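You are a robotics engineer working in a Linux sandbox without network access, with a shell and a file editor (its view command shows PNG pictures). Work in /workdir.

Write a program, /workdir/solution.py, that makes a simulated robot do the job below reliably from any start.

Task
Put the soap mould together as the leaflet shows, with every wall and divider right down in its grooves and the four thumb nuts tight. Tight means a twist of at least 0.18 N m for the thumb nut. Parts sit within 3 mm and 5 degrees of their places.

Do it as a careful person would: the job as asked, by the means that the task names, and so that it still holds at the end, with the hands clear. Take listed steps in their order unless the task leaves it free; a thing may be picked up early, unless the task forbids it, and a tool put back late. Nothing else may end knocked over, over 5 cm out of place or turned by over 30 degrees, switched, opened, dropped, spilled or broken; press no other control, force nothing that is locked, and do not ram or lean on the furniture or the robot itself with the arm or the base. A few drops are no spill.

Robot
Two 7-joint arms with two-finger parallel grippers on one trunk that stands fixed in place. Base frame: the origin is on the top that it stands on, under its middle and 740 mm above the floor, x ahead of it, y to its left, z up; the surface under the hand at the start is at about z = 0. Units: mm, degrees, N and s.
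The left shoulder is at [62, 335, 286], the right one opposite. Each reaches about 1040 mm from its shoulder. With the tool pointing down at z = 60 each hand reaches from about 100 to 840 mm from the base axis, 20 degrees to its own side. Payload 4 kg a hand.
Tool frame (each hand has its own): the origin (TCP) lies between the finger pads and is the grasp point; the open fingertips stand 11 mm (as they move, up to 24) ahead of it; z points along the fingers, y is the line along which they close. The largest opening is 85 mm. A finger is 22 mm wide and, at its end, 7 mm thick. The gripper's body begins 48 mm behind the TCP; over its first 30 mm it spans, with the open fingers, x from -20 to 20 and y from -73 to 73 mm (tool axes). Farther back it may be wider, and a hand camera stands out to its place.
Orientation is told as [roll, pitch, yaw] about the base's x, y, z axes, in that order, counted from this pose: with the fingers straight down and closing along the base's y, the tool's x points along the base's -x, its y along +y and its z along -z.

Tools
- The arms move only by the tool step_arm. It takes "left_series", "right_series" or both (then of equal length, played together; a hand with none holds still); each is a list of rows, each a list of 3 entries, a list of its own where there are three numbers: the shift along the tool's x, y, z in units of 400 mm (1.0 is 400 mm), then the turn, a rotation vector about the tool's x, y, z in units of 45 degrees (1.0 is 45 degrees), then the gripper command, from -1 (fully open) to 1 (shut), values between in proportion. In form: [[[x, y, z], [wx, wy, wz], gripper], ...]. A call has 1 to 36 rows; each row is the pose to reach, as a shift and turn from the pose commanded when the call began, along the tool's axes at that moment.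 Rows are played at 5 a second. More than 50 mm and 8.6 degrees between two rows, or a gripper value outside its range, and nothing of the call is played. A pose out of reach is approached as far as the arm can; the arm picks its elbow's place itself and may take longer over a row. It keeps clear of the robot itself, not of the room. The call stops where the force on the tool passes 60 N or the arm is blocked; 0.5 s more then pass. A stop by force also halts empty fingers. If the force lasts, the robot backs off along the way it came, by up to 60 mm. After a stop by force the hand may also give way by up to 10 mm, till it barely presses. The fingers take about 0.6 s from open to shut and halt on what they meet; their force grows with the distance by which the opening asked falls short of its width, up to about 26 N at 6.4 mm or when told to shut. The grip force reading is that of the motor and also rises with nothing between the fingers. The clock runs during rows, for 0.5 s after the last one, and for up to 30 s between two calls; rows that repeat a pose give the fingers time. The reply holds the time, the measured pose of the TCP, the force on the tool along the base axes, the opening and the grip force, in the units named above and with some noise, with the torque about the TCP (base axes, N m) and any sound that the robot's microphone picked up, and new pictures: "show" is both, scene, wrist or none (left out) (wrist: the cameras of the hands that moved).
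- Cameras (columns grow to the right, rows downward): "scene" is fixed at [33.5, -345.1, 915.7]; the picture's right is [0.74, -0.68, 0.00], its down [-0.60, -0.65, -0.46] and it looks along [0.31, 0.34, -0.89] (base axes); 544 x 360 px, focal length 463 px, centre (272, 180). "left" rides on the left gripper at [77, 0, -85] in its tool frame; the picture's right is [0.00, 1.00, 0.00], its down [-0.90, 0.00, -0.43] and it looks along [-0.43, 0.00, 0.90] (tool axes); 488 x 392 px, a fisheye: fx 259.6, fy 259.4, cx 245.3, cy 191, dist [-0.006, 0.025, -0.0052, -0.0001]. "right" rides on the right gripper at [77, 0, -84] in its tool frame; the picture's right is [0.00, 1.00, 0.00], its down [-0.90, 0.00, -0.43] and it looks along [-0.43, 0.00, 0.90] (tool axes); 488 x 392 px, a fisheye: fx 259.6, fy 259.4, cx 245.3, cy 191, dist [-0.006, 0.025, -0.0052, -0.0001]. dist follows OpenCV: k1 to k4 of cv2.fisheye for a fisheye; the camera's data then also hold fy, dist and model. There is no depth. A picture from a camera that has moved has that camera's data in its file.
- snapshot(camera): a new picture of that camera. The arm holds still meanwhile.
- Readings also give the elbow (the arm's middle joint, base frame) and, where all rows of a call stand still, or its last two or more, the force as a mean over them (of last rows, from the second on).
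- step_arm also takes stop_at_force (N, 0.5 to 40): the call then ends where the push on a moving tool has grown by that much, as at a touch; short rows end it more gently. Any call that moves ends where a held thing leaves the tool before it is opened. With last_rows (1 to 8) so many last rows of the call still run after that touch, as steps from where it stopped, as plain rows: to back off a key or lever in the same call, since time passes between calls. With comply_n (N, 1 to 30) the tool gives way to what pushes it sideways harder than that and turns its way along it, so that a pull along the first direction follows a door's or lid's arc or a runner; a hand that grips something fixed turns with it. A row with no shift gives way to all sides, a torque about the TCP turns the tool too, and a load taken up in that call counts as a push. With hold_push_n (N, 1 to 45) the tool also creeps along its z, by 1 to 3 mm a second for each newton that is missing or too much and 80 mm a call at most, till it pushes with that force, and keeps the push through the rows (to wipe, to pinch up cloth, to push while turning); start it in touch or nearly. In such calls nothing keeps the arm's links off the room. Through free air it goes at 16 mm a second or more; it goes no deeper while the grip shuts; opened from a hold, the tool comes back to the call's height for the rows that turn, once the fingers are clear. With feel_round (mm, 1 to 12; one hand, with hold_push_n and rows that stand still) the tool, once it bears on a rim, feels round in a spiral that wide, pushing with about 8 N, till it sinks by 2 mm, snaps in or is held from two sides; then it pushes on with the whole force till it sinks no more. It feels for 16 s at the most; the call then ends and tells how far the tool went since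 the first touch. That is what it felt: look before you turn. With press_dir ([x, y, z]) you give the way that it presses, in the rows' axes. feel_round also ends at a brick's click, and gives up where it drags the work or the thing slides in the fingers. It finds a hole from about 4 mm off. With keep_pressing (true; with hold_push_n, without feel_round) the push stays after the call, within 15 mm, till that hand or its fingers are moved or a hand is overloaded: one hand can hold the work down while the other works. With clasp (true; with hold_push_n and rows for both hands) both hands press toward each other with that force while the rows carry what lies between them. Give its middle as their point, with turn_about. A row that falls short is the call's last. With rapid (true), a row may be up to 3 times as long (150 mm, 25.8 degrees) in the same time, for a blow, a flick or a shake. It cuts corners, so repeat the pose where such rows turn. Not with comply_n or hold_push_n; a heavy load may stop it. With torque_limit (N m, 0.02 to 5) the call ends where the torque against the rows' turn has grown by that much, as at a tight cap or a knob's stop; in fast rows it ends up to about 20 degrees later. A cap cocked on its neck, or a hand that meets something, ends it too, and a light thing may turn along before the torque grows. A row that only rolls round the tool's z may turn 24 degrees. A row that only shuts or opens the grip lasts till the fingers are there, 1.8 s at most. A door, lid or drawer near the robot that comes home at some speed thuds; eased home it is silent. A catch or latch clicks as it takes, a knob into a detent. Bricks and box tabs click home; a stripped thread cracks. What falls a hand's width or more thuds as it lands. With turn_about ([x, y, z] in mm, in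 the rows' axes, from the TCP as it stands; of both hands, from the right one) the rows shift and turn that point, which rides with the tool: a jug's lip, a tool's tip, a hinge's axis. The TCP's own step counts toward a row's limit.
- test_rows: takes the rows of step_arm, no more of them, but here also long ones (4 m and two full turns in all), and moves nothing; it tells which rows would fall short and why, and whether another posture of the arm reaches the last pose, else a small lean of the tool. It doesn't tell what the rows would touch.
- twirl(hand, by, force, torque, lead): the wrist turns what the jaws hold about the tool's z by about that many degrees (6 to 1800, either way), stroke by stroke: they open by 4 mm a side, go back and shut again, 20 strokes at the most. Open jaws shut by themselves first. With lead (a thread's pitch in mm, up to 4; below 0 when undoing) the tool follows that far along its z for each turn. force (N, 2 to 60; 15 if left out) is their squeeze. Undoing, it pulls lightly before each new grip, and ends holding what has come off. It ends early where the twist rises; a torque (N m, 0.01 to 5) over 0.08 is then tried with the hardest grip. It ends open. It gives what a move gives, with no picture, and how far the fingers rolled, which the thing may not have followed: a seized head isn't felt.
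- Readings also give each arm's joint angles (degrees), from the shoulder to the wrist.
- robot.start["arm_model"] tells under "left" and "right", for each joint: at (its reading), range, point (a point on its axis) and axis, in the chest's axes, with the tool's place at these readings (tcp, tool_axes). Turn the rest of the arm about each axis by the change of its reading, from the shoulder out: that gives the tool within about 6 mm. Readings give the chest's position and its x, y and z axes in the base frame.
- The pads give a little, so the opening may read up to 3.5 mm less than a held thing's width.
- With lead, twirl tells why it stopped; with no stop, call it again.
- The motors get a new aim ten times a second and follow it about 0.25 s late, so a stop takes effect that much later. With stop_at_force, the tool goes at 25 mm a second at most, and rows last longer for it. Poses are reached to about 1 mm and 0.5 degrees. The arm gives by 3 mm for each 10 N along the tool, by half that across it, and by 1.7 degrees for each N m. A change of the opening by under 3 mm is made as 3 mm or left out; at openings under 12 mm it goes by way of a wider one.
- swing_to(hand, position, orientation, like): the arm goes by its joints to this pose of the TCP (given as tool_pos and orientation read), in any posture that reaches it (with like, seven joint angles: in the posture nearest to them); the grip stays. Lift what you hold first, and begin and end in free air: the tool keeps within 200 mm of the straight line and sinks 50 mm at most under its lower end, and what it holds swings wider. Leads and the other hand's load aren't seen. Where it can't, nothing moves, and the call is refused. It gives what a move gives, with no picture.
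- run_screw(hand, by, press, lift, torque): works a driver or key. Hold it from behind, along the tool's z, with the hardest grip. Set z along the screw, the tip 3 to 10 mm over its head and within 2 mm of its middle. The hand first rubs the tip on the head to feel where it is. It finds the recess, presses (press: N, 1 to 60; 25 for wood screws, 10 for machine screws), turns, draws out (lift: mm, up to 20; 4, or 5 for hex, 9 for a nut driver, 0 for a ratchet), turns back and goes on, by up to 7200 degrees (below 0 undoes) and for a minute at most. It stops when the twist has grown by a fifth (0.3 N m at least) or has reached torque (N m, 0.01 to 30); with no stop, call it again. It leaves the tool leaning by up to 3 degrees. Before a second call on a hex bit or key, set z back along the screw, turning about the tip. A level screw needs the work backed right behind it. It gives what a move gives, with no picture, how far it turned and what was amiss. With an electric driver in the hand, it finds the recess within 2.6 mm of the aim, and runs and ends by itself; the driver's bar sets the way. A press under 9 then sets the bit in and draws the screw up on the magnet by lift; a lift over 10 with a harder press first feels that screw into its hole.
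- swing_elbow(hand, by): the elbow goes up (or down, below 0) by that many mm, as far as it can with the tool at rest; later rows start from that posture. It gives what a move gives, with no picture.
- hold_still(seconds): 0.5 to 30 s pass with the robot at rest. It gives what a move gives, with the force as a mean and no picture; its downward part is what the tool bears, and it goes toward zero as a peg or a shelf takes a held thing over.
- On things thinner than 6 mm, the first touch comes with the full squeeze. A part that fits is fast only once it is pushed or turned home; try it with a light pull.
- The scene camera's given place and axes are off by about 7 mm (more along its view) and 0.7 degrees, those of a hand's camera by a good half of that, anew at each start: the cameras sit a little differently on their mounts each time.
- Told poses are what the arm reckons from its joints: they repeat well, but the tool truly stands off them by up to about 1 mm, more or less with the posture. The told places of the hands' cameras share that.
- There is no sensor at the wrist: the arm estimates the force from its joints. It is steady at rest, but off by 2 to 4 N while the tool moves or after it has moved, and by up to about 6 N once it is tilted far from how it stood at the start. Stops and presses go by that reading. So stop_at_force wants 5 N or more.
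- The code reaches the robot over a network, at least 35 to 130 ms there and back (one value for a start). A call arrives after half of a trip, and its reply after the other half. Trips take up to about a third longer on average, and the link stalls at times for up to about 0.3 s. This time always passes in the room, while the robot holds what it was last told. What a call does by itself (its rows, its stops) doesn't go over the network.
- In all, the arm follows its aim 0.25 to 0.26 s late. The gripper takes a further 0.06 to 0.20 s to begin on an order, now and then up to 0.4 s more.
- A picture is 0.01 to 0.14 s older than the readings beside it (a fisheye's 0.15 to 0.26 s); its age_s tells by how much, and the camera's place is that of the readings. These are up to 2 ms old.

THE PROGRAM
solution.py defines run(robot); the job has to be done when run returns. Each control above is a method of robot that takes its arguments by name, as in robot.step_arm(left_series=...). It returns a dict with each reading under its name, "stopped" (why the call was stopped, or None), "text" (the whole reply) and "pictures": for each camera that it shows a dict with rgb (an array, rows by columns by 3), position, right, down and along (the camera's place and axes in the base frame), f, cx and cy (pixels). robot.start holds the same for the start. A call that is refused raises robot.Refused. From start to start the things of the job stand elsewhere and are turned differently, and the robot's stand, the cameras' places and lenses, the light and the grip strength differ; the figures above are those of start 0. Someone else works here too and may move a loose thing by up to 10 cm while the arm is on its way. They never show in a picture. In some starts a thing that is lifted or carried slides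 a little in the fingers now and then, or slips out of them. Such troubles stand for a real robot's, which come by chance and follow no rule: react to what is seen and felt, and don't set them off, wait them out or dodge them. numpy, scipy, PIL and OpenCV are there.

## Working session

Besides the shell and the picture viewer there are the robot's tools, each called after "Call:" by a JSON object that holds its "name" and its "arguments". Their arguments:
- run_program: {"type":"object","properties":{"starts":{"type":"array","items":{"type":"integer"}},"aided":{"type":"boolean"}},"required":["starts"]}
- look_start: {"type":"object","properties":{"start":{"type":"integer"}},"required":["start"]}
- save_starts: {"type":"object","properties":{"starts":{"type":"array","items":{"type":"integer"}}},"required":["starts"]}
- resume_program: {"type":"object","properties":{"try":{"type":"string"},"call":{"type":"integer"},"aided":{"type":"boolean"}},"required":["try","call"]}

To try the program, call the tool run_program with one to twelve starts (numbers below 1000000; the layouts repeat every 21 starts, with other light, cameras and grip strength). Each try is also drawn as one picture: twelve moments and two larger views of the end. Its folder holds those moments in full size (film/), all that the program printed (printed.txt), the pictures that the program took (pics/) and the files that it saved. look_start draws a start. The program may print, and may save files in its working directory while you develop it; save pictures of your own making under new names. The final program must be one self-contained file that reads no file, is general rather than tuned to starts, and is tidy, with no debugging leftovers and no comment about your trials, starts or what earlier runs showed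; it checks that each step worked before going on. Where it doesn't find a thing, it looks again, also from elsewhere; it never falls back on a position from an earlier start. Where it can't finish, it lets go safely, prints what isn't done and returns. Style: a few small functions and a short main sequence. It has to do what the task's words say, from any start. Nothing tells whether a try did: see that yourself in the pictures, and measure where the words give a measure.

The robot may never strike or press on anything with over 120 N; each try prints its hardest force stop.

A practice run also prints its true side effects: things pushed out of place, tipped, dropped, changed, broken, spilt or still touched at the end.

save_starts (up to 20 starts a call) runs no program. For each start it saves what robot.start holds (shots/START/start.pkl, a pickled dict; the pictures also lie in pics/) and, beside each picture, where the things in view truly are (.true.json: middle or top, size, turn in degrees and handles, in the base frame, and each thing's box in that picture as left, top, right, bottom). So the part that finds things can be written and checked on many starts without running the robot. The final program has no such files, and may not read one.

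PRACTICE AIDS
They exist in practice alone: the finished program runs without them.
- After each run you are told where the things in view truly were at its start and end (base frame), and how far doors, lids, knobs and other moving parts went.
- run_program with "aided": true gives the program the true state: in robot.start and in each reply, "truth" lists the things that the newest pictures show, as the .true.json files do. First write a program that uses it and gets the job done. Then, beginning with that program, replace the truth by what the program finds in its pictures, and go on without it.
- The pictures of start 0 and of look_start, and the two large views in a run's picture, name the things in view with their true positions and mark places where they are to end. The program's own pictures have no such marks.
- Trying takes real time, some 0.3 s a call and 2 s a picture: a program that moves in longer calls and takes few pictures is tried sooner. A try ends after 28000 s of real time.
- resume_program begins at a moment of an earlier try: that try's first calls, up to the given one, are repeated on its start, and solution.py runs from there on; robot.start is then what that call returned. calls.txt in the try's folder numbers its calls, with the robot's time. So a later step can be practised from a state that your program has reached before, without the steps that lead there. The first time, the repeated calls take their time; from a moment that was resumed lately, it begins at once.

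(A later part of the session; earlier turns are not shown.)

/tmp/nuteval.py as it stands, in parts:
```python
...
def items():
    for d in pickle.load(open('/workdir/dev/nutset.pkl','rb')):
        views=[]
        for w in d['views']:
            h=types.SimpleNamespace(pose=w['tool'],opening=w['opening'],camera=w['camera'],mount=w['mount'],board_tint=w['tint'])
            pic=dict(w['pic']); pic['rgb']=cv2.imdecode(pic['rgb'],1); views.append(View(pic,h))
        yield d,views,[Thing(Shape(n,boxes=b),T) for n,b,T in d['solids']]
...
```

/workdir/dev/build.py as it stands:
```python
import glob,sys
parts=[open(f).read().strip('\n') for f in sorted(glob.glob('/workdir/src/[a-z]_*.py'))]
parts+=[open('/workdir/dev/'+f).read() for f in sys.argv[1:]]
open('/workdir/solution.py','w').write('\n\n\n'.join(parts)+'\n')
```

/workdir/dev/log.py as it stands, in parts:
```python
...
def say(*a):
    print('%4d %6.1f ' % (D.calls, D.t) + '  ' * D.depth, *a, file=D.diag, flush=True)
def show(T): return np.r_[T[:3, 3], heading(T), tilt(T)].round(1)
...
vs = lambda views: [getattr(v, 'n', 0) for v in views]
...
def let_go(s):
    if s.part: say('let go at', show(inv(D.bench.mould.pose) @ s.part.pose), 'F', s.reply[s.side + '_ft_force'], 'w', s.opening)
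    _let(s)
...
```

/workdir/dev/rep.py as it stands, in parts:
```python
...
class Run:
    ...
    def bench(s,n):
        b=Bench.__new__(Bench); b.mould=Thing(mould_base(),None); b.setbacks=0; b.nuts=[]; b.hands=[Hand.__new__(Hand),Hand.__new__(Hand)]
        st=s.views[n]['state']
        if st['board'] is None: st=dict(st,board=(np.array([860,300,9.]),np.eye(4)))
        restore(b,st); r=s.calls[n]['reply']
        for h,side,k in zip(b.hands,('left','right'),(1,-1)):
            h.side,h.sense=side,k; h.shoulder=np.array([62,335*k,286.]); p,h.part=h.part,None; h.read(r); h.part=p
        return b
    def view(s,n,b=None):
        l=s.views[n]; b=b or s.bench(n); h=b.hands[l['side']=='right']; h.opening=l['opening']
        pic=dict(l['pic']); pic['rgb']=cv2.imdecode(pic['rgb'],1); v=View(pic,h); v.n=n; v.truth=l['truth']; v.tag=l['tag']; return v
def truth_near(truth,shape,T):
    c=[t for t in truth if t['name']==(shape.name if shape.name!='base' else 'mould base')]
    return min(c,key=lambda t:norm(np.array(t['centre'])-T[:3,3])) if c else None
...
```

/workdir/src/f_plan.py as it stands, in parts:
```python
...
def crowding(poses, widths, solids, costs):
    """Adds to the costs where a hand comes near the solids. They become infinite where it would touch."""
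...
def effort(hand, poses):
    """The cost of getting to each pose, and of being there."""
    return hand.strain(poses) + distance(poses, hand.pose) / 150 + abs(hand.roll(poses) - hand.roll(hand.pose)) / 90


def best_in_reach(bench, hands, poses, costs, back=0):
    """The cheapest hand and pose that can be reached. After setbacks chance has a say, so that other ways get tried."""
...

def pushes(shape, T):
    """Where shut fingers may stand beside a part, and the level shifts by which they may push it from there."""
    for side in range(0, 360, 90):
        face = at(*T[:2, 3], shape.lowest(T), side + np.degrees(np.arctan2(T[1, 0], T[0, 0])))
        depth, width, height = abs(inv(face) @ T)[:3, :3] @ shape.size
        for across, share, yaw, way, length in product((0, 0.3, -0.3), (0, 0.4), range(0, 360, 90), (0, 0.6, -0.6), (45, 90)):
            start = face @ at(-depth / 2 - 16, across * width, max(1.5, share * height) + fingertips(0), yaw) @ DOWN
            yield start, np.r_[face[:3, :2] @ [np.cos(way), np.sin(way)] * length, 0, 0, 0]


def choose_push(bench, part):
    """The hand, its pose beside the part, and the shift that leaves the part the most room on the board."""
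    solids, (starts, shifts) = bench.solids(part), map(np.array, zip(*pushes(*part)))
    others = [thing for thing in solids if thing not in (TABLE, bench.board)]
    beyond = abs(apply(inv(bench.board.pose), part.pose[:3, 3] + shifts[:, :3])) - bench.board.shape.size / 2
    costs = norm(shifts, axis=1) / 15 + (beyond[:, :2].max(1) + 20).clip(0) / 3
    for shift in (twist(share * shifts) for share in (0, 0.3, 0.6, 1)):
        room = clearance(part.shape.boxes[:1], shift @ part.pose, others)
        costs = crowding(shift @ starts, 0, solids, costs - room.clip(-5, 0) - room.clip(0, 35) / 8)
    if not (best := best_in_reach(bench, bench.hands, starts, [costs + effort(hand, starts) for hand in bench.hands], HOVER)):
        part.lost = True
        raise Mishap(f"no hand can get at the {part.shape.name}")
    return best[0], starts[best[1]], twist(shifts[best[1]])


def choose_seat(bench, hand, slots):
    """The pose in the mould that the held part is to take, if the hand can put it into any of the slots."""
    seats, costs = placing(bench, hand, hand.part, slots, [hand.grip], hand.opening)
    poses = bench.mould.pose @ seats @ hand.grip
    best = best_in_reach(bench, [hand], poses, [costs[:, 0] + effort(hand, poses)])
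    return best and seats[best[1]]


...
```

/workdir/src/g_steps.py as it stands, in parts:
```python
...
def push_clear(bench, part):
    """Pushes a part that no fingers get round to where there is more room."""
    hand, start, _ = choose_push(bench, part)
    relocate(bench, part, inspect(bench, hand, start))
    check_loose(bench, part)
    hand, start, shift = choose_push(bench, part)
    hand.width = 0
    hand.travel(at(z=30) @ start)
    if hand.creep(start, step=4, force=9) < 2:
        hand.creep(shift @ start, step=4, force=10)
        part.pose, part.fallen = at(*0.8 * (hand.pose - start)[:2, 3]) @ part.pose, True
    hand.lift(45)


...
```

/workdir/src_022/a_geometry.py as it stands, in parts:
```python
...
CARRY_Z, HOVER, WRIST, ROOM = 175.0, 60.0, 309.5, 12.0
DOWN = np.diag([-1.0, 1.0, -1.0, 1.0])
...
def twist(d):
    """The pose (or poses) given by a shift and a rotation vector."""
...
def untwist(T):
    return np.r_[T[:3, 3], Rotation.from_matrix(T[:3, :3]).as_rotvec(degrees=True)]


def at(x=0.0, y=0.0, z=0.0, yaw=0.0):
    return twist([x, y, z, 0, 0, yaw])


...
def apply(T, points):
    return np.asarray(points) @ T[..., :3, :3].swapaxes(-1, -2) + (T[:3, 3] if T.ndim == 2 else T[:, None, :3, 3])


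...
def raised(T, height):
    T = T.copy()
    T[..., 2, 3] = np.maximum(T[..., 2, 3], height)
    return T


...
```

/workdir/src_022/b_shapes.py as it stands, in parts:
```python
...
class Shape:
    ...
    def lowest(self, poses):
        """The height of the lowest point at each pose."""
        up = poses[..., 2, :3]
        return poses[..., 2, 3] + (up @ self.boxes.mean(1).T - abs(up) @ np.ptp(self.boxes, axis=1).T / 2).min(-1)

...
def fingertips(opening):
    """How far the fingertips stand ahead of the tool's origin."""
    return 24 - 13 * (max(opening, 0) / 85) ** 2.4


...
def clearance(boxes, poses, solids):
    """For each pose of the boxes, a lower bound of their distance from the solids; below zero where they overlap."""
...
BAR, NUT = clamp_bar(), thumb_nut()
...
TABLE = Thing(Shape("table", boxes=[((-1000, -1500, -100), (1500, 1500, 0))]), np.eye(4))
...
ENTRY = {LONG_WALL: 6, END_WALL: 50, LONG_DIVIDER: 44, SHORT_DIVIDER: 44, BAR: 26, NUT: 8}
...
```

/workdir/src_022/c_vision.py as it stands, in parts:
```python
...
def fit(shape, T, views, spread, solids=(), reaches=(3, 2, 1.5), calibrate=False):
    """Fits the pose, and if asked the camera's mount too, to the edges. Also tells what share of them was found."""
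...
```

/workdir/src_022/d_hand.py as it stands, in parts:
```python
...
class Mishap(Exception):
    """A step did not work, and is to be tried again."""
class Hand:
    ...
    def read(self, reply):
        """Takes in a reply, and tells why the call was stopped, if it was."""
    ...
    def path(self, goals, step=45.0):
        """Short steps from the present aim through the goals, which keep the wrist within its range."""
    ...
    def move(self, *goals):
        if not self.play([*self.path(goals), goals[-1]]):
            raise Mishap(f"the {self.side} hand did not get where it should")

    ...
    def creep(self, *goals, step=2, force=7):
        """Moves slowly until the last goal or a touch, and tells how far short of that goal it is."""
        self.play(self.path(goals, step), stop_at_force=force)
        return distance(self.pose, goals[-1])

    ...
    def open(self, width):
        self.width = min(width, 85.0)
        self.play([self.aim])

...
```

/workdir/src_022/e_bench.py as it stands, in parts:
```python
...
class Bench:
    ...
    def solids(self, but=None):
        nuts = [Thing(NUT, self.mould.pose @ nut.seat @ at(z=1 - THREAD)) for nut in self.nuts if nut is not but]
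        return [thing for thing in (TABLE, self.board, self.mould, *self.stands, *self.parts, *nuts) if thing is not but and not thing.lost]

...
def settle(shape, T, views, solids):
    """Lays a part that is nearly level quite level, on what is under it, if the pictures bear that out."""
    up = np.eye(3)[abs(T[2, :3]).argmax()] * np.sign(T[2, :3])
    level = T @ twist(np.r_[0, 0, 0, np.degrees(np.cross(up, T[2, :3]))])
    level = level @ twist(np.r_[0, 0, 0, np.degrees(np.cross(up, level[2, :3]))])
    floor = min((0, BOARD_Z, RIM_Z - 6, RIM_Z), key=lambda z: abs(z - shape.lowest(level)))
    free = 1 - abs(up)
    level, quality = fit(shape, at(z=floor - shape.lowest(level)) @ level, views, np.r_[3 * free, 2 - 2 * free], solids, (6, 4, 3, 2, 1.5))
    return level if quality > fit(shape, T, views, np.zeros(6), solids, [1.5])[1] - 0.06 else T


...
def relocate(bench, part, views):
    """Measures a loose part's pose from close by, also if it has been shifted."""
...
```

```bash
cd /workdir && python3 - <<'E'
p='src/f_plan.py'; s=open(p).read()
a=s.index('def pushes'); b=s.index('def choose_seat')
s=s[:a]+'''def pushes(shape, T):
    """Ways to push a part with the shut fingers: their pose beside it, the level shift, and how poor each way is."""
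    for side in range(0, 360, 90):
        face = at(*T[:2, 3], shape.lowest(T), side + np.degrees(np.arctan2(T[1, 0], T[0, 0])))
        depth, width, height = abs(inv(face) @ T)[:3, :3] @ shape.size
        for across, share, yaw, length in product((0, 0.3, -0.3), (0, 0.4), range(0, 360, 90), (35, 70, 105)):
            start = face @ at(-depth / 2 - 16, across * width, max(1.5, share * height) + fingertips(0), yaw) @ DOWN
            yield start, np.r_[face[:3, 0] * length, 0, 0, 0], 15 * abs(across) + length / 15 + 2 * (yaw % 180 == 0)


def choose_push(bench, part):
    """The hand, its pose beside the part, and the shift that keeps the part on the board and gives some stretch of it most room."""
    (shape, T), solids = part, bench.solids(part)
    starts, shifts, costs = map(np.array, zip(*pushes(shape, T)))
    others = [thing for thing in solids if thing not in (TABLE, bench.board)]
    for shift in (twist(share * shifts) for share in (0, 0.3, 0.6, 1)):
        costs = crowding(shift @ starts, 0, solids, costs - clearance(shape.boxes[:1], shift @ T, others).clip(-5, 0))
    stretch = np.outer((-1, 1), (12, *shape.size[1:] / 2))[None]
    room = np.max([clearance(stretch, twist(shifts) @ T @ at(x=end * (shape.size[0] / 2 - 14)), others) for end in (-1, 0, 1)], 0)
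    beyond = (abs(apply(inv(bench.board.pose), T[:3, 3] + shifts[:, :3])) - bench.board.shape.size / 2)[:, :2].max(1)
    costs += (beyond + 15).clip(0) / 3 - room.clip(0, 25)
    if not (best := best_in_reach(bench, bench.hands, starts, [costs + effort(hand, starts) for hand in bench.hands], HOVER)):
        part.lost = True
        raise Mishap(f"no hand can get at the {shape.name}")
    return best[0], starts[best[1]], twist(shifts[best[1]])


'''+s[b:]
open(p,'w').write(s)
p='src/g_steps.py'; s=open(p).read()
s=s.replace('''    if hand.creep(start, step=4, force=9) < 2:
        hand.creep(shift @ start, step=4, force=10)
        part.pose, part.fallen = at(*0.8 * (hand.pose - start)[:2, 3]) @ part.pose, True
''','''    if hand.creep(at(z=-4) @ start) < 8:
        hand.move(at(z=1.5) @ hand.aim)
        hand.creep(shift @ hand.aim, step=4, force=10)
        part.pose, part.fallen = at(*0.9 * (hand.pose - start)[:2, 3]) @ part.pose, True
''')
open(p,'w').write(s)
p='src/e_bench.py'; s=open(p).read()
s=s.replace('''    return level if quality > fit(shape, T, views, np.zeros(6), solids, [1.5])[1] - 0.06 else T
''','''    doubt = 0.25 if norm(untwist(inv(T) @ level)) < 4.5 else 0.06
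    return level if quality + doubt > fit(shape, T, views, np.zeros(6), solids, [1.5])[1] else T
''')
open(p,'w').write(s)
E
cat > /tmp/pp.py <<'E'
exec(open('/workdir/dev/rep.py').read())
r=Run('024_start150'); b=r.bench(343)
for h in b.hands: h.can_reach=lambda *a:True; h.park=lambda:None
t=time.time(); h,s,sh=choose_push(b,b.parts[0]); print(show(b.parts[0].pose),h.side,show(s@DOWN),sh[:3,3],time.time()-t, show(b.board.pose), b.board.shape.size)
for n in (343,359,375,439,450):
    b=r.bench(n); p=b.parts[0]; vs=[r.view(n-2,b),r.view(n,b)]
    relocate(b,p,vs); print(n,show(p.pose),truth_near(vs[1].truth,*p)['centre'])
E
python3 /tmp/pp.py; python3 dev/build.py log.py res.py
```

```text
[330.9 -29.7  12.1   0.3  89. ] left [247.4 -30.2  35.6  90.3   0. ] [70.   0.4  0. ] 0.21564888954162598 [284.   96.    4.5  90.    0. ] [852. 300.   9.]Traceback (most recent call last):
  File "/tmp/pp.py", line 7, in <module>
    relocate(b,p,vs); print(n,show(p.pose),truth_near(vs[1].truth,*p)['centre'])
    ~~~~~~~~^^^^^^^^
  File "/workdir/src/e_bench.py", line 179, in relocate
    raise Mishap(f"the {shape.name} is not where it was")
Mishap: the short divider is not where it was
```

```bash
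cd /workdir && sed -i 's/r.view(n-2,b)/r.view(n-2)/' /tmp/pp.py && python3 /tmp/pp.py
```

```text
[330.9 -29.7  12.1   0.3  89. ] left [247.4 -30.2  35.6  90.3   0. ] [70.   0.4  0. ] 0.20175576210021973 [284.   96.    4.5  90.    0. ] [852. 300.   9.]
343 [330.8 -29.9  11.    0.5  90. ] [330.0, -30.0, 11.0]
359 [332.1 -29.8  11.    1.2  90. ] [332.0, -30.0, 11.0]
375 [332.2 -29.7  11.    1.   90. ] [332.0, -30.0, 11.0]
439 [ 365.8  -27.9   11.  -168.2   90. ] [365.0, -28.0, 11.0]
450 [ 382.1  -26.6   11.  -165.7   90. ] [382.0, -27.0, 11.0]
```

```bash
cd /workdir && for d in runs/0{15,16,17,18,19,21,22}_*; do [ -f $d/printed.txt ] && echo "$(basename $d) $(grep -c Setback $d/printed.txt) | $(grep slipped $d/printed.txt | sed 's/Setback: the //; s/ slipped.*//' | tr '\n' ',') | $(tail -1 $d/printed.txt | cut -c1-30)"; done; for d in runs/0{15,16,17,18,19,21,22}_*; do grep -h -B1 "slipped out" $d/diag.txt | grep "left the tool" | awk -v d=$(basename $d) '{print d, $1, $2, $4, $7,$8,$9}'; done
```

```text
015_start0 12 | Setback: a short divider, | Not done. Still to fit: 2 x sh
015_start1 21 |  | Setback: the right hand did no
015_start13 12 | Setback: a long divider,Setback: a thumb nut, | The mould is together and its 
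015_start18 16 |  | Setback: the right hand did no
015_start20 12 |  | Not done. Still to fit: 2 x sh
015_start3 16 |  | Setback: the right hand did no
015_start34 21 |  | Setback: the right hand did no
015_start4 34 |  | Setback: the right hand did no
015_start5 18 |  | Setback: the right hand did no
015_start7 15 | Setback: a short divider, | Not done. Still to fit: 1 x cl
016_start0 6 | Setback: a end wall,Setback: a clamp bar, | The mould is together and its 
016_start1 1 |  | The mould is together and its 
016_start3 1 |  | The mould is together and its 
016_start7 2 | Setback: a clamp bar, | The mould is together and its 
017_start18 10 |  | The mould is together and its 
017_start2 2 |  | The mould is together and its 
017_start20 0 |  | The mould is together and its 
017_start34 0 |  | The mould is together and its 
017_start4 0 |  | The mould is together and its 
017_start6 1 |  | The mould is together and its 
018_start18 0 |  | f26 240 None
019_start110 5 |  | The mould is together and its 
019_start113 1 |  | The mould is together and its 
019_start114 12 |  | Not done. Still to fit: nothin
019_start115 1 | clamp bar, | The mould is together and its 
019_start116 2 |  | The mould is together and its 
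019_start117 0 |  | The mould is together and its 
019_start118 5 | clamp bar, | The mould is together and its 
019_start119 0 |  | The mould is together and its 
021_start126 0 |  | The mould is together and its 
021_start129 1 |  | The mould is together and its 
021_start130 1 |  | The mould is together and its 
021_start135 0 |  | The mould is together and its 
021_start141 0 |  | The mould is together and its 
021_start142 1 |  | The mould is together and its 
021_start143 0 |  | The mould is together and its 
021_start144 1 |  | The mould is together and its 
021_start145 4 | short divider,short divider, | The mould is together and its 
021_start146 13 | thumb nut,thumb nut,thumb nut, | Setback: the thumb nut slipped
022_start130 0 |  | The mould is together and its 
022_start146 1 |  | The mould is together and its 
022_start147 0 |  | The mould is together and its 
022_start148 0 |  | The mould is together and its 
022_start149 0 |  | The mould is together and its 
022_start150 16 | short divider, | Not done. Still to fit: 1 x sh
022_start151 0 |  | The mould is together and its 
022_start152 2 |  | The mould is together and its 
022_start165 1 |  | The mould is together and its 
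022_start167 0 |  | The mould is together and its 
015_start0 257 485.8 right [452.8, 89.9, 175.0]
015_start13 155 288.8 left [380.4, 425.0, 85.3]
015_start13 439 738.2 right [256.0, 50.7, 48.9]
015_start7 220 439.4 left [342.3, 480.2, 88.0]
016_start0 132 269.7 left [301.3, -152.3, 107.9]
016_start0 346 674.6 right [361.3, -313.4, 175.5]
016_start7 362 681.1 right [355.3, -310.5, 66.7]
019_start115 263 446.2 right [309.9, -312.5, 76.4]
019_start118 323 609.3 right [360.6, -312.2, 175.4]
021_start145 309 516.6 right [367.3, -36.7, 174.6]
021_start146 521 1199.7 left [380.7, 209.3, 208.1]
021_start146 623 1355.7 right [239.3, 229.3, 177.3]
021_start146 655 1404.8 left [384.5, 337.9, 177.6]
022_start150 239 439.8 right [336.9, 27.3, 175.4]grep: runs/018_start18/diag.txt: No such file or directory
```

```bash
cd /workdir && cat > dev/dropall.py <<'E'
DROP = np.random.default_rng(int(time.time() * 1000) % 100000)
DROPPED = set()
_put3 = put
def put(bench, hand, seat):
    key = (len(bench.mould.shape.members))
    if key not in DROPPED:
        DROPPED.add(key)
        if DROP.random() < 0.55:
            goal = raised(at(z=ENTRY[hand.part.shape] + 25) @ bench.mould.pose @ seat @ hand.grip, CARRY_Z)
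            way = hand.path([goal], 15)
            f = DROP.uniform(0.05, 0.95)
            hand.move(way[int(f * len(way))])
            part = hand.part; hand.let_go(); hand.robot.hold_still(seconds=1); part.lost = True
            say('FORCED DROP', part.shape.name, '%.2f' % f, show(part.pose)); print('drop', part.shape.name, '%.2f' % f)
            raise Mishap('dropped')
    return _put3(bench, hand, seat)
_assemble = assemble
def assemble(b, left):
    _assemble(b, {s: v for s, v in left.items() if s is not NUT})
_print = print
def print(*a, **k):
    if a and a[0] == 'Setback:' : return
    _print(*a, **k)
E
python3 dev/build.py log.py dropall.py && rm -rf src_025 && cp -r src src_025
```

```text
(no output)
```

Call:
{"name": "run_program", "arguments": {"starts": [153,154,155,156,157,158,159,160], "aided": true}}

```text
start 153: the program ran to its end; ended at 1420 s after 857 calls; force stops 0; side effects: none; picture: runs/025_start153/film.png
truly, at the start (base frame, mm): mould base middle [401.0, 146.0, 53.0], turned 92.0 degrees; long wall middle [380.0, 370.0, 34.0], turned 0.0 degrees; end wall middle [302.0, -150.0, 34.0], turned 180.0 degrees; clamp bar middle [360.0, -258.0, 25.0], turned -90.0 degrees; long wall middle [380.0, 316.0, 34.0], turned 0.0 degrees; end wall middle [458.0, -150.0, 34.0], turned 0.0 degrees; clamp bar middle [360.0, -312.0, 25.0], turned -90.0 degrees; long divider middle [380.0, 425.0, 30.0], turned 0.0 degrees; short divider middle [306.0, -205.0, 30.0], turned 0.0 degrees; short divider middle [454.0, -205.0, 30.0], turned 0.0 degrees; short divider middle [350.0, 480.0, 30.0], turned 0.0 degrees; thumb nut middle [235.0, 238.0, 17.0], turned 12.0 degrees; thumb nut middle [255.0, 180.0, 17.0],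 turned -90.0 degrees; thumb nut middle [233.0, 131.0, 17.0], turned 163.0 degrees; thumb nut middle [255.0, 50.0, 17.0], turned -90.0 degrees; mould leaflet middle [645.0, 95.0, 133.0], turned -90.0 degrees
truly, at the end (base frame, mm): mould base middle [401.0, 146.0, 53.0], turned 92.0 degrees; long wall middle [472.0, 148.0, 46.0], turned 92.0 degrees; end wall middle [399.0, 250.0, 46.0], turned -178.0 degrees; clamp bar middle [405.0, 43.0, 77.0], turned -88.0 degrees; long wall middle [330.0, 144.0, 46.0], turned -88.0 degrees; end wall middle [405.0, 42.0, 46.0], turned 2.0 degrees; clamp bar middle [386.0, -54.0, 15.0], turned -91.0 degrees; long divider middle [401.0, 146.0, 48.0], turned -88.0 degrees; short divider middle [403.0, 96.0, 48.0], turned 2.0 degrees; short divider middle [401.0, 146.0, 48.0], turned 1.0 degrees; short divider middle [399.0, 196.0, 48.0], turned 2.0 degrees; thumb nut middle [235.0, 238.0, 17.0], turned 12.0 degrees; thumb nut middle [255.0, 180.0, 17.0], turned -90.0 degrees; thumb nut middle [233.0, 131.0, 17.0], turned 163.0 degrees; thumb nut middle [255.0, 50.0, 17.0], turned -90.0 degrees; blue t-shirt middle [161.0, 672.0, 37.0], its own corners (two of the hem, then the upper outer ends) [[143.0, 630.0, 8.0], [148.0, 696.0, 7.0], [143.0, 763.0, 7.0], [204.0, 617.0, 7.0]], the middle of its top edge [171.0, 711.0, 42.0], 20% lying open
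drop long wall 0.38
drop end wall 0.08
drop short divider 0.49
drop short divider 0.22
drop clamp bar 0.40
drop clamp bar 0.28
Not done. Still to fit: 1 x clamp bar, 4 x thumb nut - nuts still to tighten: 4

start 154: the program ran to its end; ended at 953 s after 537 calls; force stops 0; side effects: none; picture: runs/025_start154/film.png
truly, at the start (base frame, mm): mould base middle [403.0, 141.0, 53.0], turned -90.0 degrees; long wall middle [372.0, 371.0, 34.0], turned 0.0 degrees; end wall middle [297.0, -149.0, 34.0], turned -180.0 degrees; clamp bar middle [356.0, -257.0, 25.0], turned -90.0 degrees; long wall middle [372.0, 317.0, 34.0], turned 0.0 degrees; end wall middle [453.0, -148.0, 34.0], turned 0.0 degrees; clamp bar middle [356.0, -311.0, 25.0], turned -90.0 degrees; long divider middle [372.0, 426.0, 30.0], turned 0.0 degrees; short divider middle [302.0, -204.0, 30.0], turned 0.0 degrees; short divider middle [450.0, -203.0, 30.0], turned 0.0 degrees; short divider middle [341.0, 481.0, 30.0], turned 0.0 degrees; thumb nut middle [226.0, 245.0, 17.0], turned 124.0 degrees; thumb nut middle [248.0, 180.0, 17.0], turned -90.0 degrees; thumb nut middle [231.0, 111.0, 17.0], turned -177.0 degrees; thumb nut middle [249.0, 50.0, 17.0], turned -90.0 degrees; mould board middle [374.0, 96.0, 11.0], turned -90.0 degrees
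truly, at the end (base frame, mm): mould base middle [404.0, 141.0, 53.0], turned -90.0 degrees; long wall middle [475.0, 142.0, 46.0], turned 90.0 degrees; end wall middle [403.0, 245.0, 46.0], turned -180.0 degrees; clamp bar middle [403.0, 245.0, 77.0], turned -89.0 degrees; long wall middle [333.0, 141.0, 46.0], turned -90.0 degrees; end wall middle [404.0, 37.0, 46.0], turned 0.0 degrees; clamp bar middle [405.0, 37.0, 77.0], turned -89.0 degrees; long divider middle [404.0, 141.0, 48.0], turned 90.0 degrees; short divider middle [405.0, 91.0, 48.0], turned 0.0 degrees; short divider middle [404.0, 142.0, 48.0], turned 0.0 degrees; short divider middle [403.0, 191.0, 48.0], turned 0.0 degrees; thumb nut middle [226.0, 245.0, 17.0], turned 124.0 degrees; thumb nut middle [248.0, 180.0, 17.0], turned -90.0 degrees; thumb nut middle [231.0, 111.0, 17.0], turned -177.0 degrees; thumb nut middle [249.0, 50.0, 17.0], turned -90.0 degrees; blue t-shirt middle [161.0, 672.0, 37.0], its own corners (two of the hem, then the upper outer ends) [[143.0, 630.0, 8.0], [148.0, 696.0, 7.0], [143.0, 763.0, 7.0], [204.0, 617.0, 7.0]], the middle of its top edge [171.0, 711.0, 42.0], 20% lying open
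drop end wall 0.92
drop long divider 0.77
drop short divider 0.74
drop clamp bar 0.30
The mould is together and its nuts are tight.

start 155: the program ran to its end; ended at 1658 s after 928 calls; force stops 0; side effects: none; picture: runs/025_start155/film.png
truly, at the start (base frame, mm): mould base middle [360.0, 140.0, 53.0], turned -90.0 degrees; long wall middle [330.0, 370.0, 34.0], turned 0.0 degrees; end wall middle [252.0, -150.0, 34.0], turned 180.0 degrees; clamp bar middle [310.0, -258.0, 25.0], turned -90.0 degrees; long wall middle [330.0, 316.0, 34.0], turned 0.0 degrees; end wall middle [408.0, -150.0, 34.0], turned 0.0 degrees; clamp bar middle [310.0, -312.0, 25.0], turned -90.0 degrees; long divider middle [330.0, 425.0, 30.0], turned 0.0 degrees; short divider middle [256.0, -205.0, 30.0], turned 0.0 degrees; short divider middle [404.0, -205.0, 30.0], turned 0.0 degrees; short divider middle [300.0, 480.0, 30.0], turned 0.0 degrees; thumb nut middle [207.0, 260.0, 17.0], turned -84.0 degrees; thumb nut middle [205.0, 180.0, 17.0], turned -90.0 degrees; thumb nut middle [205.0, 115.0, 17.0], turned -90.0 degrees; thumb nut middle [209.0, 68.0, 17.0], turned 129.0 degrees; mould leaflet middle [594.0, 104.0, 133.0], turned -90.0 degrees
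truly, at the end (base frame, mm): mould base middle [362.0, 140.0, 53.0], turned -90.0 degrees; long wall middle [433.0, 140.0, 46.0], turned 90.0 degrees; end wall middle [361.0, 244.0, 46.0], turned -180.0 degrees; clamp bar middle [310.0, -258.0, 25.0], turned -90.0 degrees; long wall middle [291.0, 140.0, 46.0], turned -90.0 degrees; end wall middle [362.0, 35.0, 46.0], turned 0.0 degrees; clamp bar middle [310.0, -312.0, 25.0], turned -90.0 degrees; long divider middle [361.0, 140.0, 48.0], turned -89.0 degrees; short divider middle [362.0, 90.0, 48.0], turned 0.0 degrees; short divider middle [362.0, 140.0, 48.0], turned 0.0 degrees; short divider middle [371.0, 204.0, 93.0], turned -1.0 degrees; thumb nut middle [207.0, 260.0, 17.0], turned -84.0 degrees; thumb nut middle [205.0, 180.0, 17.0], turned -90.0 degrees; thumb nut middle [205.0, 115.0, 17.0], turned -90.0 degrees; thumb nut middle [209.0, 68.0, 17.0], turned 129.0 degrees; blue t-shirt middle [111.0, 672.0, 37.0], its own corners (two of the hem, then the upper outer ends) [[93.0, 630.0, 8.0], [98.0, 696.0, 7.0], [93.0, 763.0, 7.0], [154.0, 617.0, 7.0]], the middle of its top edge [121.0, 711.0, 42.0], 20% lying open
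drop long wall 0.66
drop end wall 0.70
drop long divider 0.82
drop short divider 0.94
Not done. Still to fit: 1 x short divider, 2 x clamp bar, 4 x thumb nut - nuts still to tighten: 4

start 156: the program ran to its end; ended at 1077 s after 607 calls; force stops 0; side effects: none; picture: runs/025_start156/film.png
truly, at the start (base frame, mm): mould base middle [408.0, 134.0, 53.0], turned -91.0 degrees; long wall middle [381.0, 365.0, 34.0], turned -1.0 degrees; end wall middle [297.0, -154.0, 34.0], turned 179.0 degrees; clamp bar middle [353.0, -263.0, 25.0], turned -91.0 degrees; long wall middle [380.0, 311.0, 34.0], turned -1.0 degrees; end wall middle [453.0, -156.0, 34.0], turned -1.0 degrees; clamp bar middle [353.0, -317.0, 25.0], turned -91.0 degrees; long divider middle [382.0, 420.0, 30.0], turned -1.0 degrees; short divider middle [300.0, -209.0, 30.0], turned -1.0 degrees; short divider middle [448.0, -211.0, 30.0], turned -1.0 degrees; short divider middle [352.0, 475.0, 30.0], turned -1.0 degrees; thumb nut middle [222.0, 254.0, 12.0], turned 145.0 degrees; thumb nut middle [234.0, 162.0, 17.0], turned 52.0 degrees; thumb nut middle [213.0, 91.0, 13.0], turned -85.0 degrees; thumb nut middle [252.0, 46.0, 17.0], turned -91.0 degrees; mould leaflet middle [645.0, 95.0, 133.0], turned -90.0 degrees
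truly, at the end (base frame, mm): mould base middle [409.0, 134.0, 53.0], turned -91.0 degrees; long wall middle [480.0, 134.0, 46.0], turned 89.0 degrees; end wall middle [407.0, 30.0, 46.0], turned -1.0 degrees; clamp bar middle [411.0, 238.0, 77.0], turned -91.0 degrees; long wall middle [337.0, 136.0, 46.0], turned -91.0 degrees; end wall middle [410.0, 238.0, 46.0], turned 179.0 degrees; clamp bar middle [406.0, 31.0, 77.0], turned -90.0 degrees; long divider middle [408.0, 135.0, 48.0], turned -91.0 degrees; short divider middle [408.0, 84.0, 48.0], turned -1.0 degrees; short divider middle [408.0, 134.0, 48.0], turned -1.0 degrees; short divider middle [409.0, 184.0, 48.0], turned -1.0 degrees; thumb nut middle [222.0, 254.0, 12.0], turned 147.0 degrees; thumb nut middle [234.0, 162.0, 17.0], turned 52.0 degrees; thumb nut middle [213.0, 91.0, 13.0], turned -85.0 degrees; thumb nut middle [252.0, 46.0, 17.0], turned -91.0 degrees; blue t-shirt middle [160.0, 672.0, 37.0], its own corners (two of the hem, then the upper outer ends) [[142.0, 630.0, 8.0], [147.0, 696.0, 7.0], [143.0, 763.0, 7.0], [204.0, 617.0, 7.0]], the middle of its top edge [171.0, 711.0, 42.0], 20% lying open
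drop end wall 0.37
drop clamp bar 0.54
The mould is together and its nuts are tight.

start 157: the program ran to its end; ended at 2125 s after 1245 calls; force stops 1, the hardest at 60 N; side effects: none; picture: runs/025_start157/film.png
truly, at the start (base frame, mm): mould base middle [360.0, 140.0, 53.0], turned -90.0 degrees; long wall middle [330.0, 370.0, 34.0], turned 0.0 degrees; end wall middle [252.0, -150.0, 34.0], turned -180.0 degrees; clamp bar middle [310.0, -258.0, 25.0], turned -90.0 degrees; long wall middle [330.0, 316.0, 34.0], turned 0.0 degrees; end wall middle [408.0, -150.0, 34.0], turned 0.0 degrees; clamp bar middle [310.0, -312.0, 25.0], turned -90.0 degrees; long divider middle [330.0, 425.0, 30.0], turned 0.0 degrees; short divider middle [256.0, -205.0, 30.0], turned 0.0 degrees; short divider middle [404.0, -205.0, 30.0], turned 0.0 degrees; short divider middle [300.0, 480.0, 30.0], turned 0.0 degrees; thumb nut middle [205.0, 245.0, 17.0], turned -90.0 degrees; thumb nut middle [205.0, 180.0, 17.0], turned -90.0 degrees; thumb nut middle [170.0, 124.0, 10.0], turned 123.0 degrees; thumb nut middle [205.0, 50.0, 17.0], turned -90.0 degrees; mould leaflet middle [595.0, 95.0, 133.0], turned -90.0 degrees
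truly, at the end (base frame, mm): mould base middle [360.0, 140.0, 53.0], turned -90.0 degrees; long wall middle [290.0, 140.0, 46.0], turned -90.0 degrees; end wall middle [361.0, 244.0, 46.0], turned 0.0 degrees; clamp bar middle [325.0, -98.0, 15.0], turned -90.0 degrees; long wall middle [431.0, 140.0, 46.0], turned 90.0 degrees; end wall middle [361.0, 36.0, 46.0], turned 0.0 degrees; clamp bar middle [360.0, 37.0, 77.0], turned -90.0 degrees; long divider middle [361.0, 140.0, 48.0], turned -90.0 degrees; short divider middle [360.0, 90.0, 48.0], turned 0.0 degrees; short divider middle [360.0, 140.0, 48.0], turned 0.0 degrees; short divider middle [361.0, 190.0, 48.0], turned 0.0 degrees; thumb nut middle [205.0, 245.0, 17.0], turned -90.0 degrees; thumb nut middle [205.0, 180.0, 17.0], turned -90.0 degrees; thumb nut middle [170.0, 125.0, 10.0], turned 123.0 degrees; thumb nut middle [205.0, 50.0, 17.0], turned -90.0 degrees; blue t-shirt middle [110.0, 672.0, 37.0], its own corners (two of the hem, then the upper outer ends) [[92.0, 630.0, 8.0], [97.0, 696.0, 7.0], [93.0, 763.0, 7.0], [154.0, 617.0, 7.0]], the middle of its top edge [121.0, 711.0, 42.0], 20% lying open
drop end wall 0.31
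drop end wall 0.67
drop long divider 0.29
drop short divider 0.18
drop short divider 0.17
drop clamp bar 0.23
Not done. Still to fit: 1 x clamp bar, 4 x thumb nut - nuts still to tighten: 4

start 158: the program ran to its end; ended at 761 s after 371 calls; force stops 0; side effects: none; picture: runs/025_start158/film.png
truly, at the start (base frame, mm): mould base middle [360.0, 140.0, 53.0], turned -90.0 degrees; long wall middle [330.0, 370.0, 34.0], turned 0.0 degrees; end wall middle [252.0, -150.0, 34.0], turned 180.0 degrees; clamp bar middle [310.0, -258.0, 25.0], turned -90.0 degrees; long wall middle [330.0, 316.0, 34.0], turned 0.0 degrees; end wall middle [408.0, -150.0, 34.0], turned 0.0 degrees; clamp bar middle [310.0, -312.0, 25.0], turned -90.0 degrees; long divider middle [330.0, 425.0, 30.0], turned 0.0 degrees; short divider middle [256.0, -205.0, 30.0], turned 0.0 degrees; short divider middle [404.0, -205.0, 30.0], turned 0.0 degrees; short divider middle [300.0, 480.0, 30.0], turned 0.0 degrees; thumb nut middle [205.0, 245.0, 17.0], turned -90.0 degrees; thumb nut middle [187.0, 186.0, 17.0], turned 5.0 degrees; thumb nut middle [193.0, 136.0, 17.0], turned 56.0 degrees; thumb nut middle [205.0, 50.0, 17.0], turned -90.0 degrees; embroidery hoop middle [650.0, 110.0, 495.0], turned -90.0 degrees
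truly, at the end (base frame, mm): mould base middle [360.0, 140.0, 53.0], turned -90.0 degrees; long wall middle [351.0, 278.0, 55.0], turned 42.0 degrees; end wall middle [252.0, -150.0, 34.0], turned 180.0 degrees; clamp bar middle [310.0, -258.0, 25.0], turned -90.0 degrees; long wall middle [284.0, 140.0, 47.0], turned -90.0 degrees; end wall middle [408.0, -150.0, 34.0], turned 0.0 degrees; clamp bar middle [310.0, -312.0, 25.0], turned -90.0 degrees; long divider middle [330.0, 425.0, 30.0], turned 0.0 degrees; short divider middle [256.0, -205.0, 30.0], turned 0.0 degrees; short divider middle [404.0, -205.0, 30.0], turned 0.0 degrees; short divider middle [300.0, 480.0, 30.0], turned 0.0 degrees; thumb nut middle [205.0, 245.0, 17.0], turned -90.0 degrees; thumb nut middle [187.0, 186.0, 17.0], turned 5.0 degrees; thumb nut middle [193.0, 136.0, 17.0], turned 56.0 degrees; thumb nut middle [205.0, 50.0, 17.0], turned -90.0 degrees; blue t-shirt middle [111.0, 672.0, 37.0], its own corners (two of the hem, then the upper outer ends) [[93.0, 630.0, 8.0], [98.0, 696.0, 7.0], [93.0, 763.0, 7.0], [154.0, 617.0, 7.0]], the middle of its top edge [121.0, 711.0, 42.0], 20% lying open
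drop long wall 0.44
Not done. Still to fit: 1 x long wall, 2 x end wall, 1 x long divider, 3 x short divider, 2 x clamp bar, 4 x thumb nut - nuts still to tighten: 4

start 159: the program ran to its end; ended at 1183 s after 690 calls; force stops 0; side effects: none; picture: runs/025_start159/film.png
truly, at the start (base frame, mm): mould base middle [410.0, 138.0, 53.0], turned -90.0 degrees; long wall middle [379.0, 368.0, 34.0], turned 0.0 degrees; end wall middle [303.0, -152.0, 34.0], turned -180.0 degrees; clamp bar middle [361.0, -260.0, 25.0], turned -90.0 degrees; long wall middle [379.0, 314.0, 34.0], turned 0.0 degrees; end wall middle [459.0, -152.0, 34.0], turned 0.0 degrees; clamp bar middle [361.0, -314.0, 25.0], turned -90.0 degrees; long divider middle [379.0, 423.0, 30.0], turned 0.0 degrees; short divider middle [307.0, -207.0, 30.0], turned 0.0 degrees; short divider middle [455.0, -207.0, 30.0], turned 0.0 degrees; short divider middle [349.0, 478.0, 30.0], turned 0.0 degrees; thumb nut middle [255.0, 243.0, 17.0], turned -90.0 degrees; thumb nut middle [255.0, 178.0, 17.0], turned -90.0 degrees; thumb nut middle [238.0, 136.0, 17.0], turned -96.0 degrees; thumb nut middle [249.0, 55.0, 17.0], turned -80.0 degrees; mould board middle [380.0, 93.0, 11.0], turned -90.0 degrees
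truly, at the end (base frame, mm): mould base middle [410.0, 138.0, 53.0], turned -90.0 degrees; long wall middle [481.0, 139.0, 46.0], turned 90.0 degrees; end wall middle [410.0, 242.0, 46.0], turned -180.0 degrees; clamp bar middle [410.0, 242.0, 77.0], turned -90.0 degrees; long wall middle [339.0, 138.0, 46.0], turned -90.0 degrees; end wall middle [410.0, 34.0, 46.0], turned 0.0 degrees; clamp bar middle [411.0, 35.0, 77.0], turned -90.0 degrees; long divider middle [410.0, 138.0, 48.0], turned 90.0 degrees; short divider middle [410.0, 138.0, 48.0], turned 0.0 degrees; short divider middle [409.0, 88.0, 48.0], turned 0.0 degrees; short divider middle [410.0, 188.0, 48.0], turned 0.0 degrees; thumb nut middle [255.0, 243.0, 17.0], turned -90.0 degrees; thumb nut middle [255.0, 178.0, 17.0], turned -90.0 degrees; thumb nut middle [238.0, 136.0, 17.0], turned -96.0 degrees; thumb nut middle [249.0, 55.0, 17.0], turned -80.0 degrees; blue t-shirt middle [161.0, 672.0, 37.0], its own corners (two of the hem, then the upper outer ends) [[143.0, 630.0, 8.0], [148.0, 696.0, 7.0], [143.0, 763.0, 7.0], [204.0, 617.0, 7.0]], the middle of its top edge [171.0, 711.0, 42.0], 20% lying open
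drop long wall 0.49
drop end wall 0.26
drop long divider 0.65
drop short divider 0.44
drop clamp bar 0.42
The mould is together and its nuts are tight.

start 160: the program ran to its end; ended at 1407 s after 805 calls; force stops 0; side effects: none; picture: runs/025_start160/film.png
truly, at the start (base frame, mm): mould base middle [410.0, 140.0, 53.0], turned -90.0 degrees; long wall middle [380.0, 370.0, 34.0], turned 0.0 degrees; end wall middle [302.0, -150.0, 34.0], turned -180.0 degrees; clamp bar middle [360.0, -258.0, 25.0], turned -90.0 degrees; long wall middle [380.0, 316.0, 34.0], turned 0.0 degrees; end wall middle [458.0, -150.0, 34.0], turned 0.0 degrees; clamp bar middle [360.0, -312.0, 25.0], turned -90.0 degrees; long divider middle [380.0, 425.0, 30.0], turned 0.0 degrees; short divider middle [306.0, -205.0, 30.0], turned 0.0 degrees; short divider middle [454.0, -205.0, 30.0], turned 0.0 degrees; short divider middle [350.0, 480.0, 30.0], turned 0.0 degrees; thumb nut middle [238.0, 230.0, 17.0], turned -107.0 degrees; thumb nut middle [255.0, 180.0, 17.0], turned -90.0 degrees; thumb nut middle [255.0, 115.0, 17.0], turned -90.0 degrees; thumb nut middle [255.0, 50.0, 17.0], turned -90.0 degrees; mould leaflet middle [645.0, 95.0, 133.0], turned -90.0 degrees
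truly, at the end (base frame, mm): mould base middle [410.0, 140.0, 53.0], turned -90.0 degrees; long wall middle [339.0, 140.0, 46.0], turned -90.0 degrees; end wall middle [410.0, 244.0, 46.0], turned -180.0 degrees; clamp bar middle [410.0, 244.0, 77.0], turned -90.0 degrees; long wall middle [481.0, 140.0, 46.0], turned 90.0 degrees; end wall middle [410.0, 36.0, 46.0], turned 0.0 degrees; clamp bar middle [411.0, 37.0, 77.0], turned -90.0 degrees; long divider middle [410.0, 140.0, 48.0], turned 90.0 degrees; short divider middle [410.0, 90.0, 48.0], turned 0.0 degrees; short divider middle [410.0, 190.0, 48.0], turned 0.0 degrees; short divider middle [410.0, 140.0, 48.0], turned 0.0 degrees; thumb nut middle [238.0, 230.0, 17.0], turned -107.0 degrees; thumb nut middle [255.0, 180.0, 17.0], turned -90.0 degrees; thumb nut middle [255.0, 115.0, 17.0], turned -90.0 degrees; thumb nut middle [255.0, 50.0, 17.0], turned -90.0 degrees; blue t-shirt middle [160.0, 672.0, 37.0], its own corners (two of the hem, then the upper outer ends) [[142.0, 630.0, 8.0], [147.0, 696.0, 7.0], [143.0, 763.0, 7.0], [204.0, 617.0, 7.0]], the middle of its top edge [171.0, 711.0, 42.0], 20% lying open
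drop long wall 0.67
drop long divider 0.39
drop short divider 0.67
drop clamp bar 0.43
The mould is together and its nuts are tight.
```

```bash
cd /workdir; for s in 153 155 157 158; do echo == $s; grep -h "FORCED\|MISHAP" runs/025_start$s/diag.txt | awk '{$2="";print}' | cut -c1-110 | sed 's/MISHAP in //'; done
```

```text
== 153
56  FORCED DROP long wall 0.38 [359.6 244. 158.9 -36.8 0.1]
56  install dropped
77  relocate the long wall is not where it was
204  FORCED DROP end wall 0.08 [ 451.3 -123.5 159.1 -0.4 0.1]
204  install dropped
304  FORCED DROP short divider 0.49 [ 375.7 337.3 152.3 -179.7 0.2]
304  install dropped
363  FORCED DROP short divider 0.22 [ 327.6 -136.8 151.9 -179.6 0.1]
363  install dropped
448  FORCED DROP clamp bar 0.40 [ 377.8 -163.4 155.8 -179.3 0.3]
448  install dropped
471  relocate the clamp bar is not where it was
495  relocate the clamp bar is not where it was
519  relocate the clamp bar is not where it was
544  relocate the clamp bar is not where it was
594  relocate the clamp bar is not where it was
618  relocate the clamp bar is not where it was
642  relocate the clamp bar is not where it was
666  relocate the clamp bar is not where it was
689  relocate the clamp bar is not where it was
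713  relocate the clamp bar is not where it was
737  relocate the clamp bar is not where it was
762  relocate the clamp bar is not where it was
785  relocate the clamp bar is not where it was
819  FORCED DROP clamp bar 0.28 [ 381.8 -44.5 157. -179.3 0.2]
819  install dropped
849  grasp the fingers did not get round the clamp bar
855  relocate the clamp bar is not where it was
== 155
56  FORCED DROP long wall 0.66 [301. 211.2 158.2 -61.8 0.4]
56  install dropped
77  relocate the long wall is not where it was
101  relocate the long wall is not where it was
124  relocate the long wall is not where it was
173  misfit the long wall is not in its place
302  FORCED DROP end wall 0.70 [ 331.8 131.4 159.8 -179.7 0.2]
302  install dropped
324  relocate the end wall is not where it was
413  FORCED DROP long divider 0.82 [357.2 182.2 152.4 103.9 0.1]
413  install dropped
470  FORCED DROP short divider 0.94 [357.9 204.3 152.5 179.9 0.1]
470  install dropped
507  seek no short divider is in sight
596  seek no short divider is in sight
626  seek no short divider is in sight
656  seek no short divider is in sight
686  seek no short divider is in sight
716  seek no short divider is in sight
746  seek no short divider is in sight
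777  seek no short divider is in sight
807  seek no short divider is in sight
837  seek no short divider is in sight
867  seek no short divider is in sight
897  seek no short divider is in sight
927  seek no short divider is in sight
== 157
109  FORCED DROP end wall 0.31 [390.2 -78.9 157.6 0. 0.1]
109  install dropped
167  FORCED DROP end wall 0.67 [ 324. 117.8 157.9 -180. 0.1]
167  install dropped
189  relocate the end wall is not where it was
232  relocate the end wall is not where it was
281  choose_push no hand can get at the end wall
332  pick the end wall lay too close to something
338  relocate the end wall is not where it was
361  relocate the end wall is not where it was
400  choose_push no hand can get at the end wall
444  relocate the end wall is not where it was
490  pick the end wall lay too close to something
562  FORCED DROP long divider 0.29 [338.6 338.7 152.8 153.1 0.3]
562  install dropped
640  FORCED DROP short divider 0.18 [312.1 421.2 152.3 179.5 0. ]
640  install dropped
723  FORCED DROP short divider 0.17 [ 392.6 -132.6 152.9 179.9 0.1]
723  install dropped
795  FORCED DROP clamp bar 0.23 [ 322.3 -184.8 156.8 -179.8 0. ]
795  install dropped
817  relocate the clamp bar is not where it was
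841  relocate the clamp bar is not where it was
865  relocate the clamp bar is not where it was
889  relocate the clamp bar is not where it was
913  relocate the clamp bar is not where it was
937  relocate the clamp bar is not where it was
985  relocate the clamp bar is not where it was
1009  relocate the clamp bar is not where it was
1033  relocate the clamp bar is not where it was
1057  relocate the clamp bar is not where it was
1081  relocate the clamp bar is not where it was
1105  relocate the clamp bar is not where it was
1129  relocate the clamp bar is not where it was
1153  relocate the clamp bar is not where it was
1177  relocate the clamp bar is not where it was
1201  relocate the clamp bar is not where it was
1231  grasp the fingers did not get round the clamp bar
1243  grasp the fingers did not get round the clamp bar
== 158
82  FORCED DROP long wall 0.44 [377.6 261.9 157.7 42.4 0.1]
82  install dropped
103  relocate the long wall is not where it was
125  relocate the long wall is not where it was
154  relocate the long wall is not where it was
189  grasp the fingers did not get round the long wall
207  grasp the fingers did not get round the long wall
213  relocate the long wall is not where it was
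225  look_around the left arm met something
277  pick the long wall lay too close to something
283  choose_push no hand can get at the long wall
322  seek no long wall is in sight
369  pick the long wall lay too close to something
```

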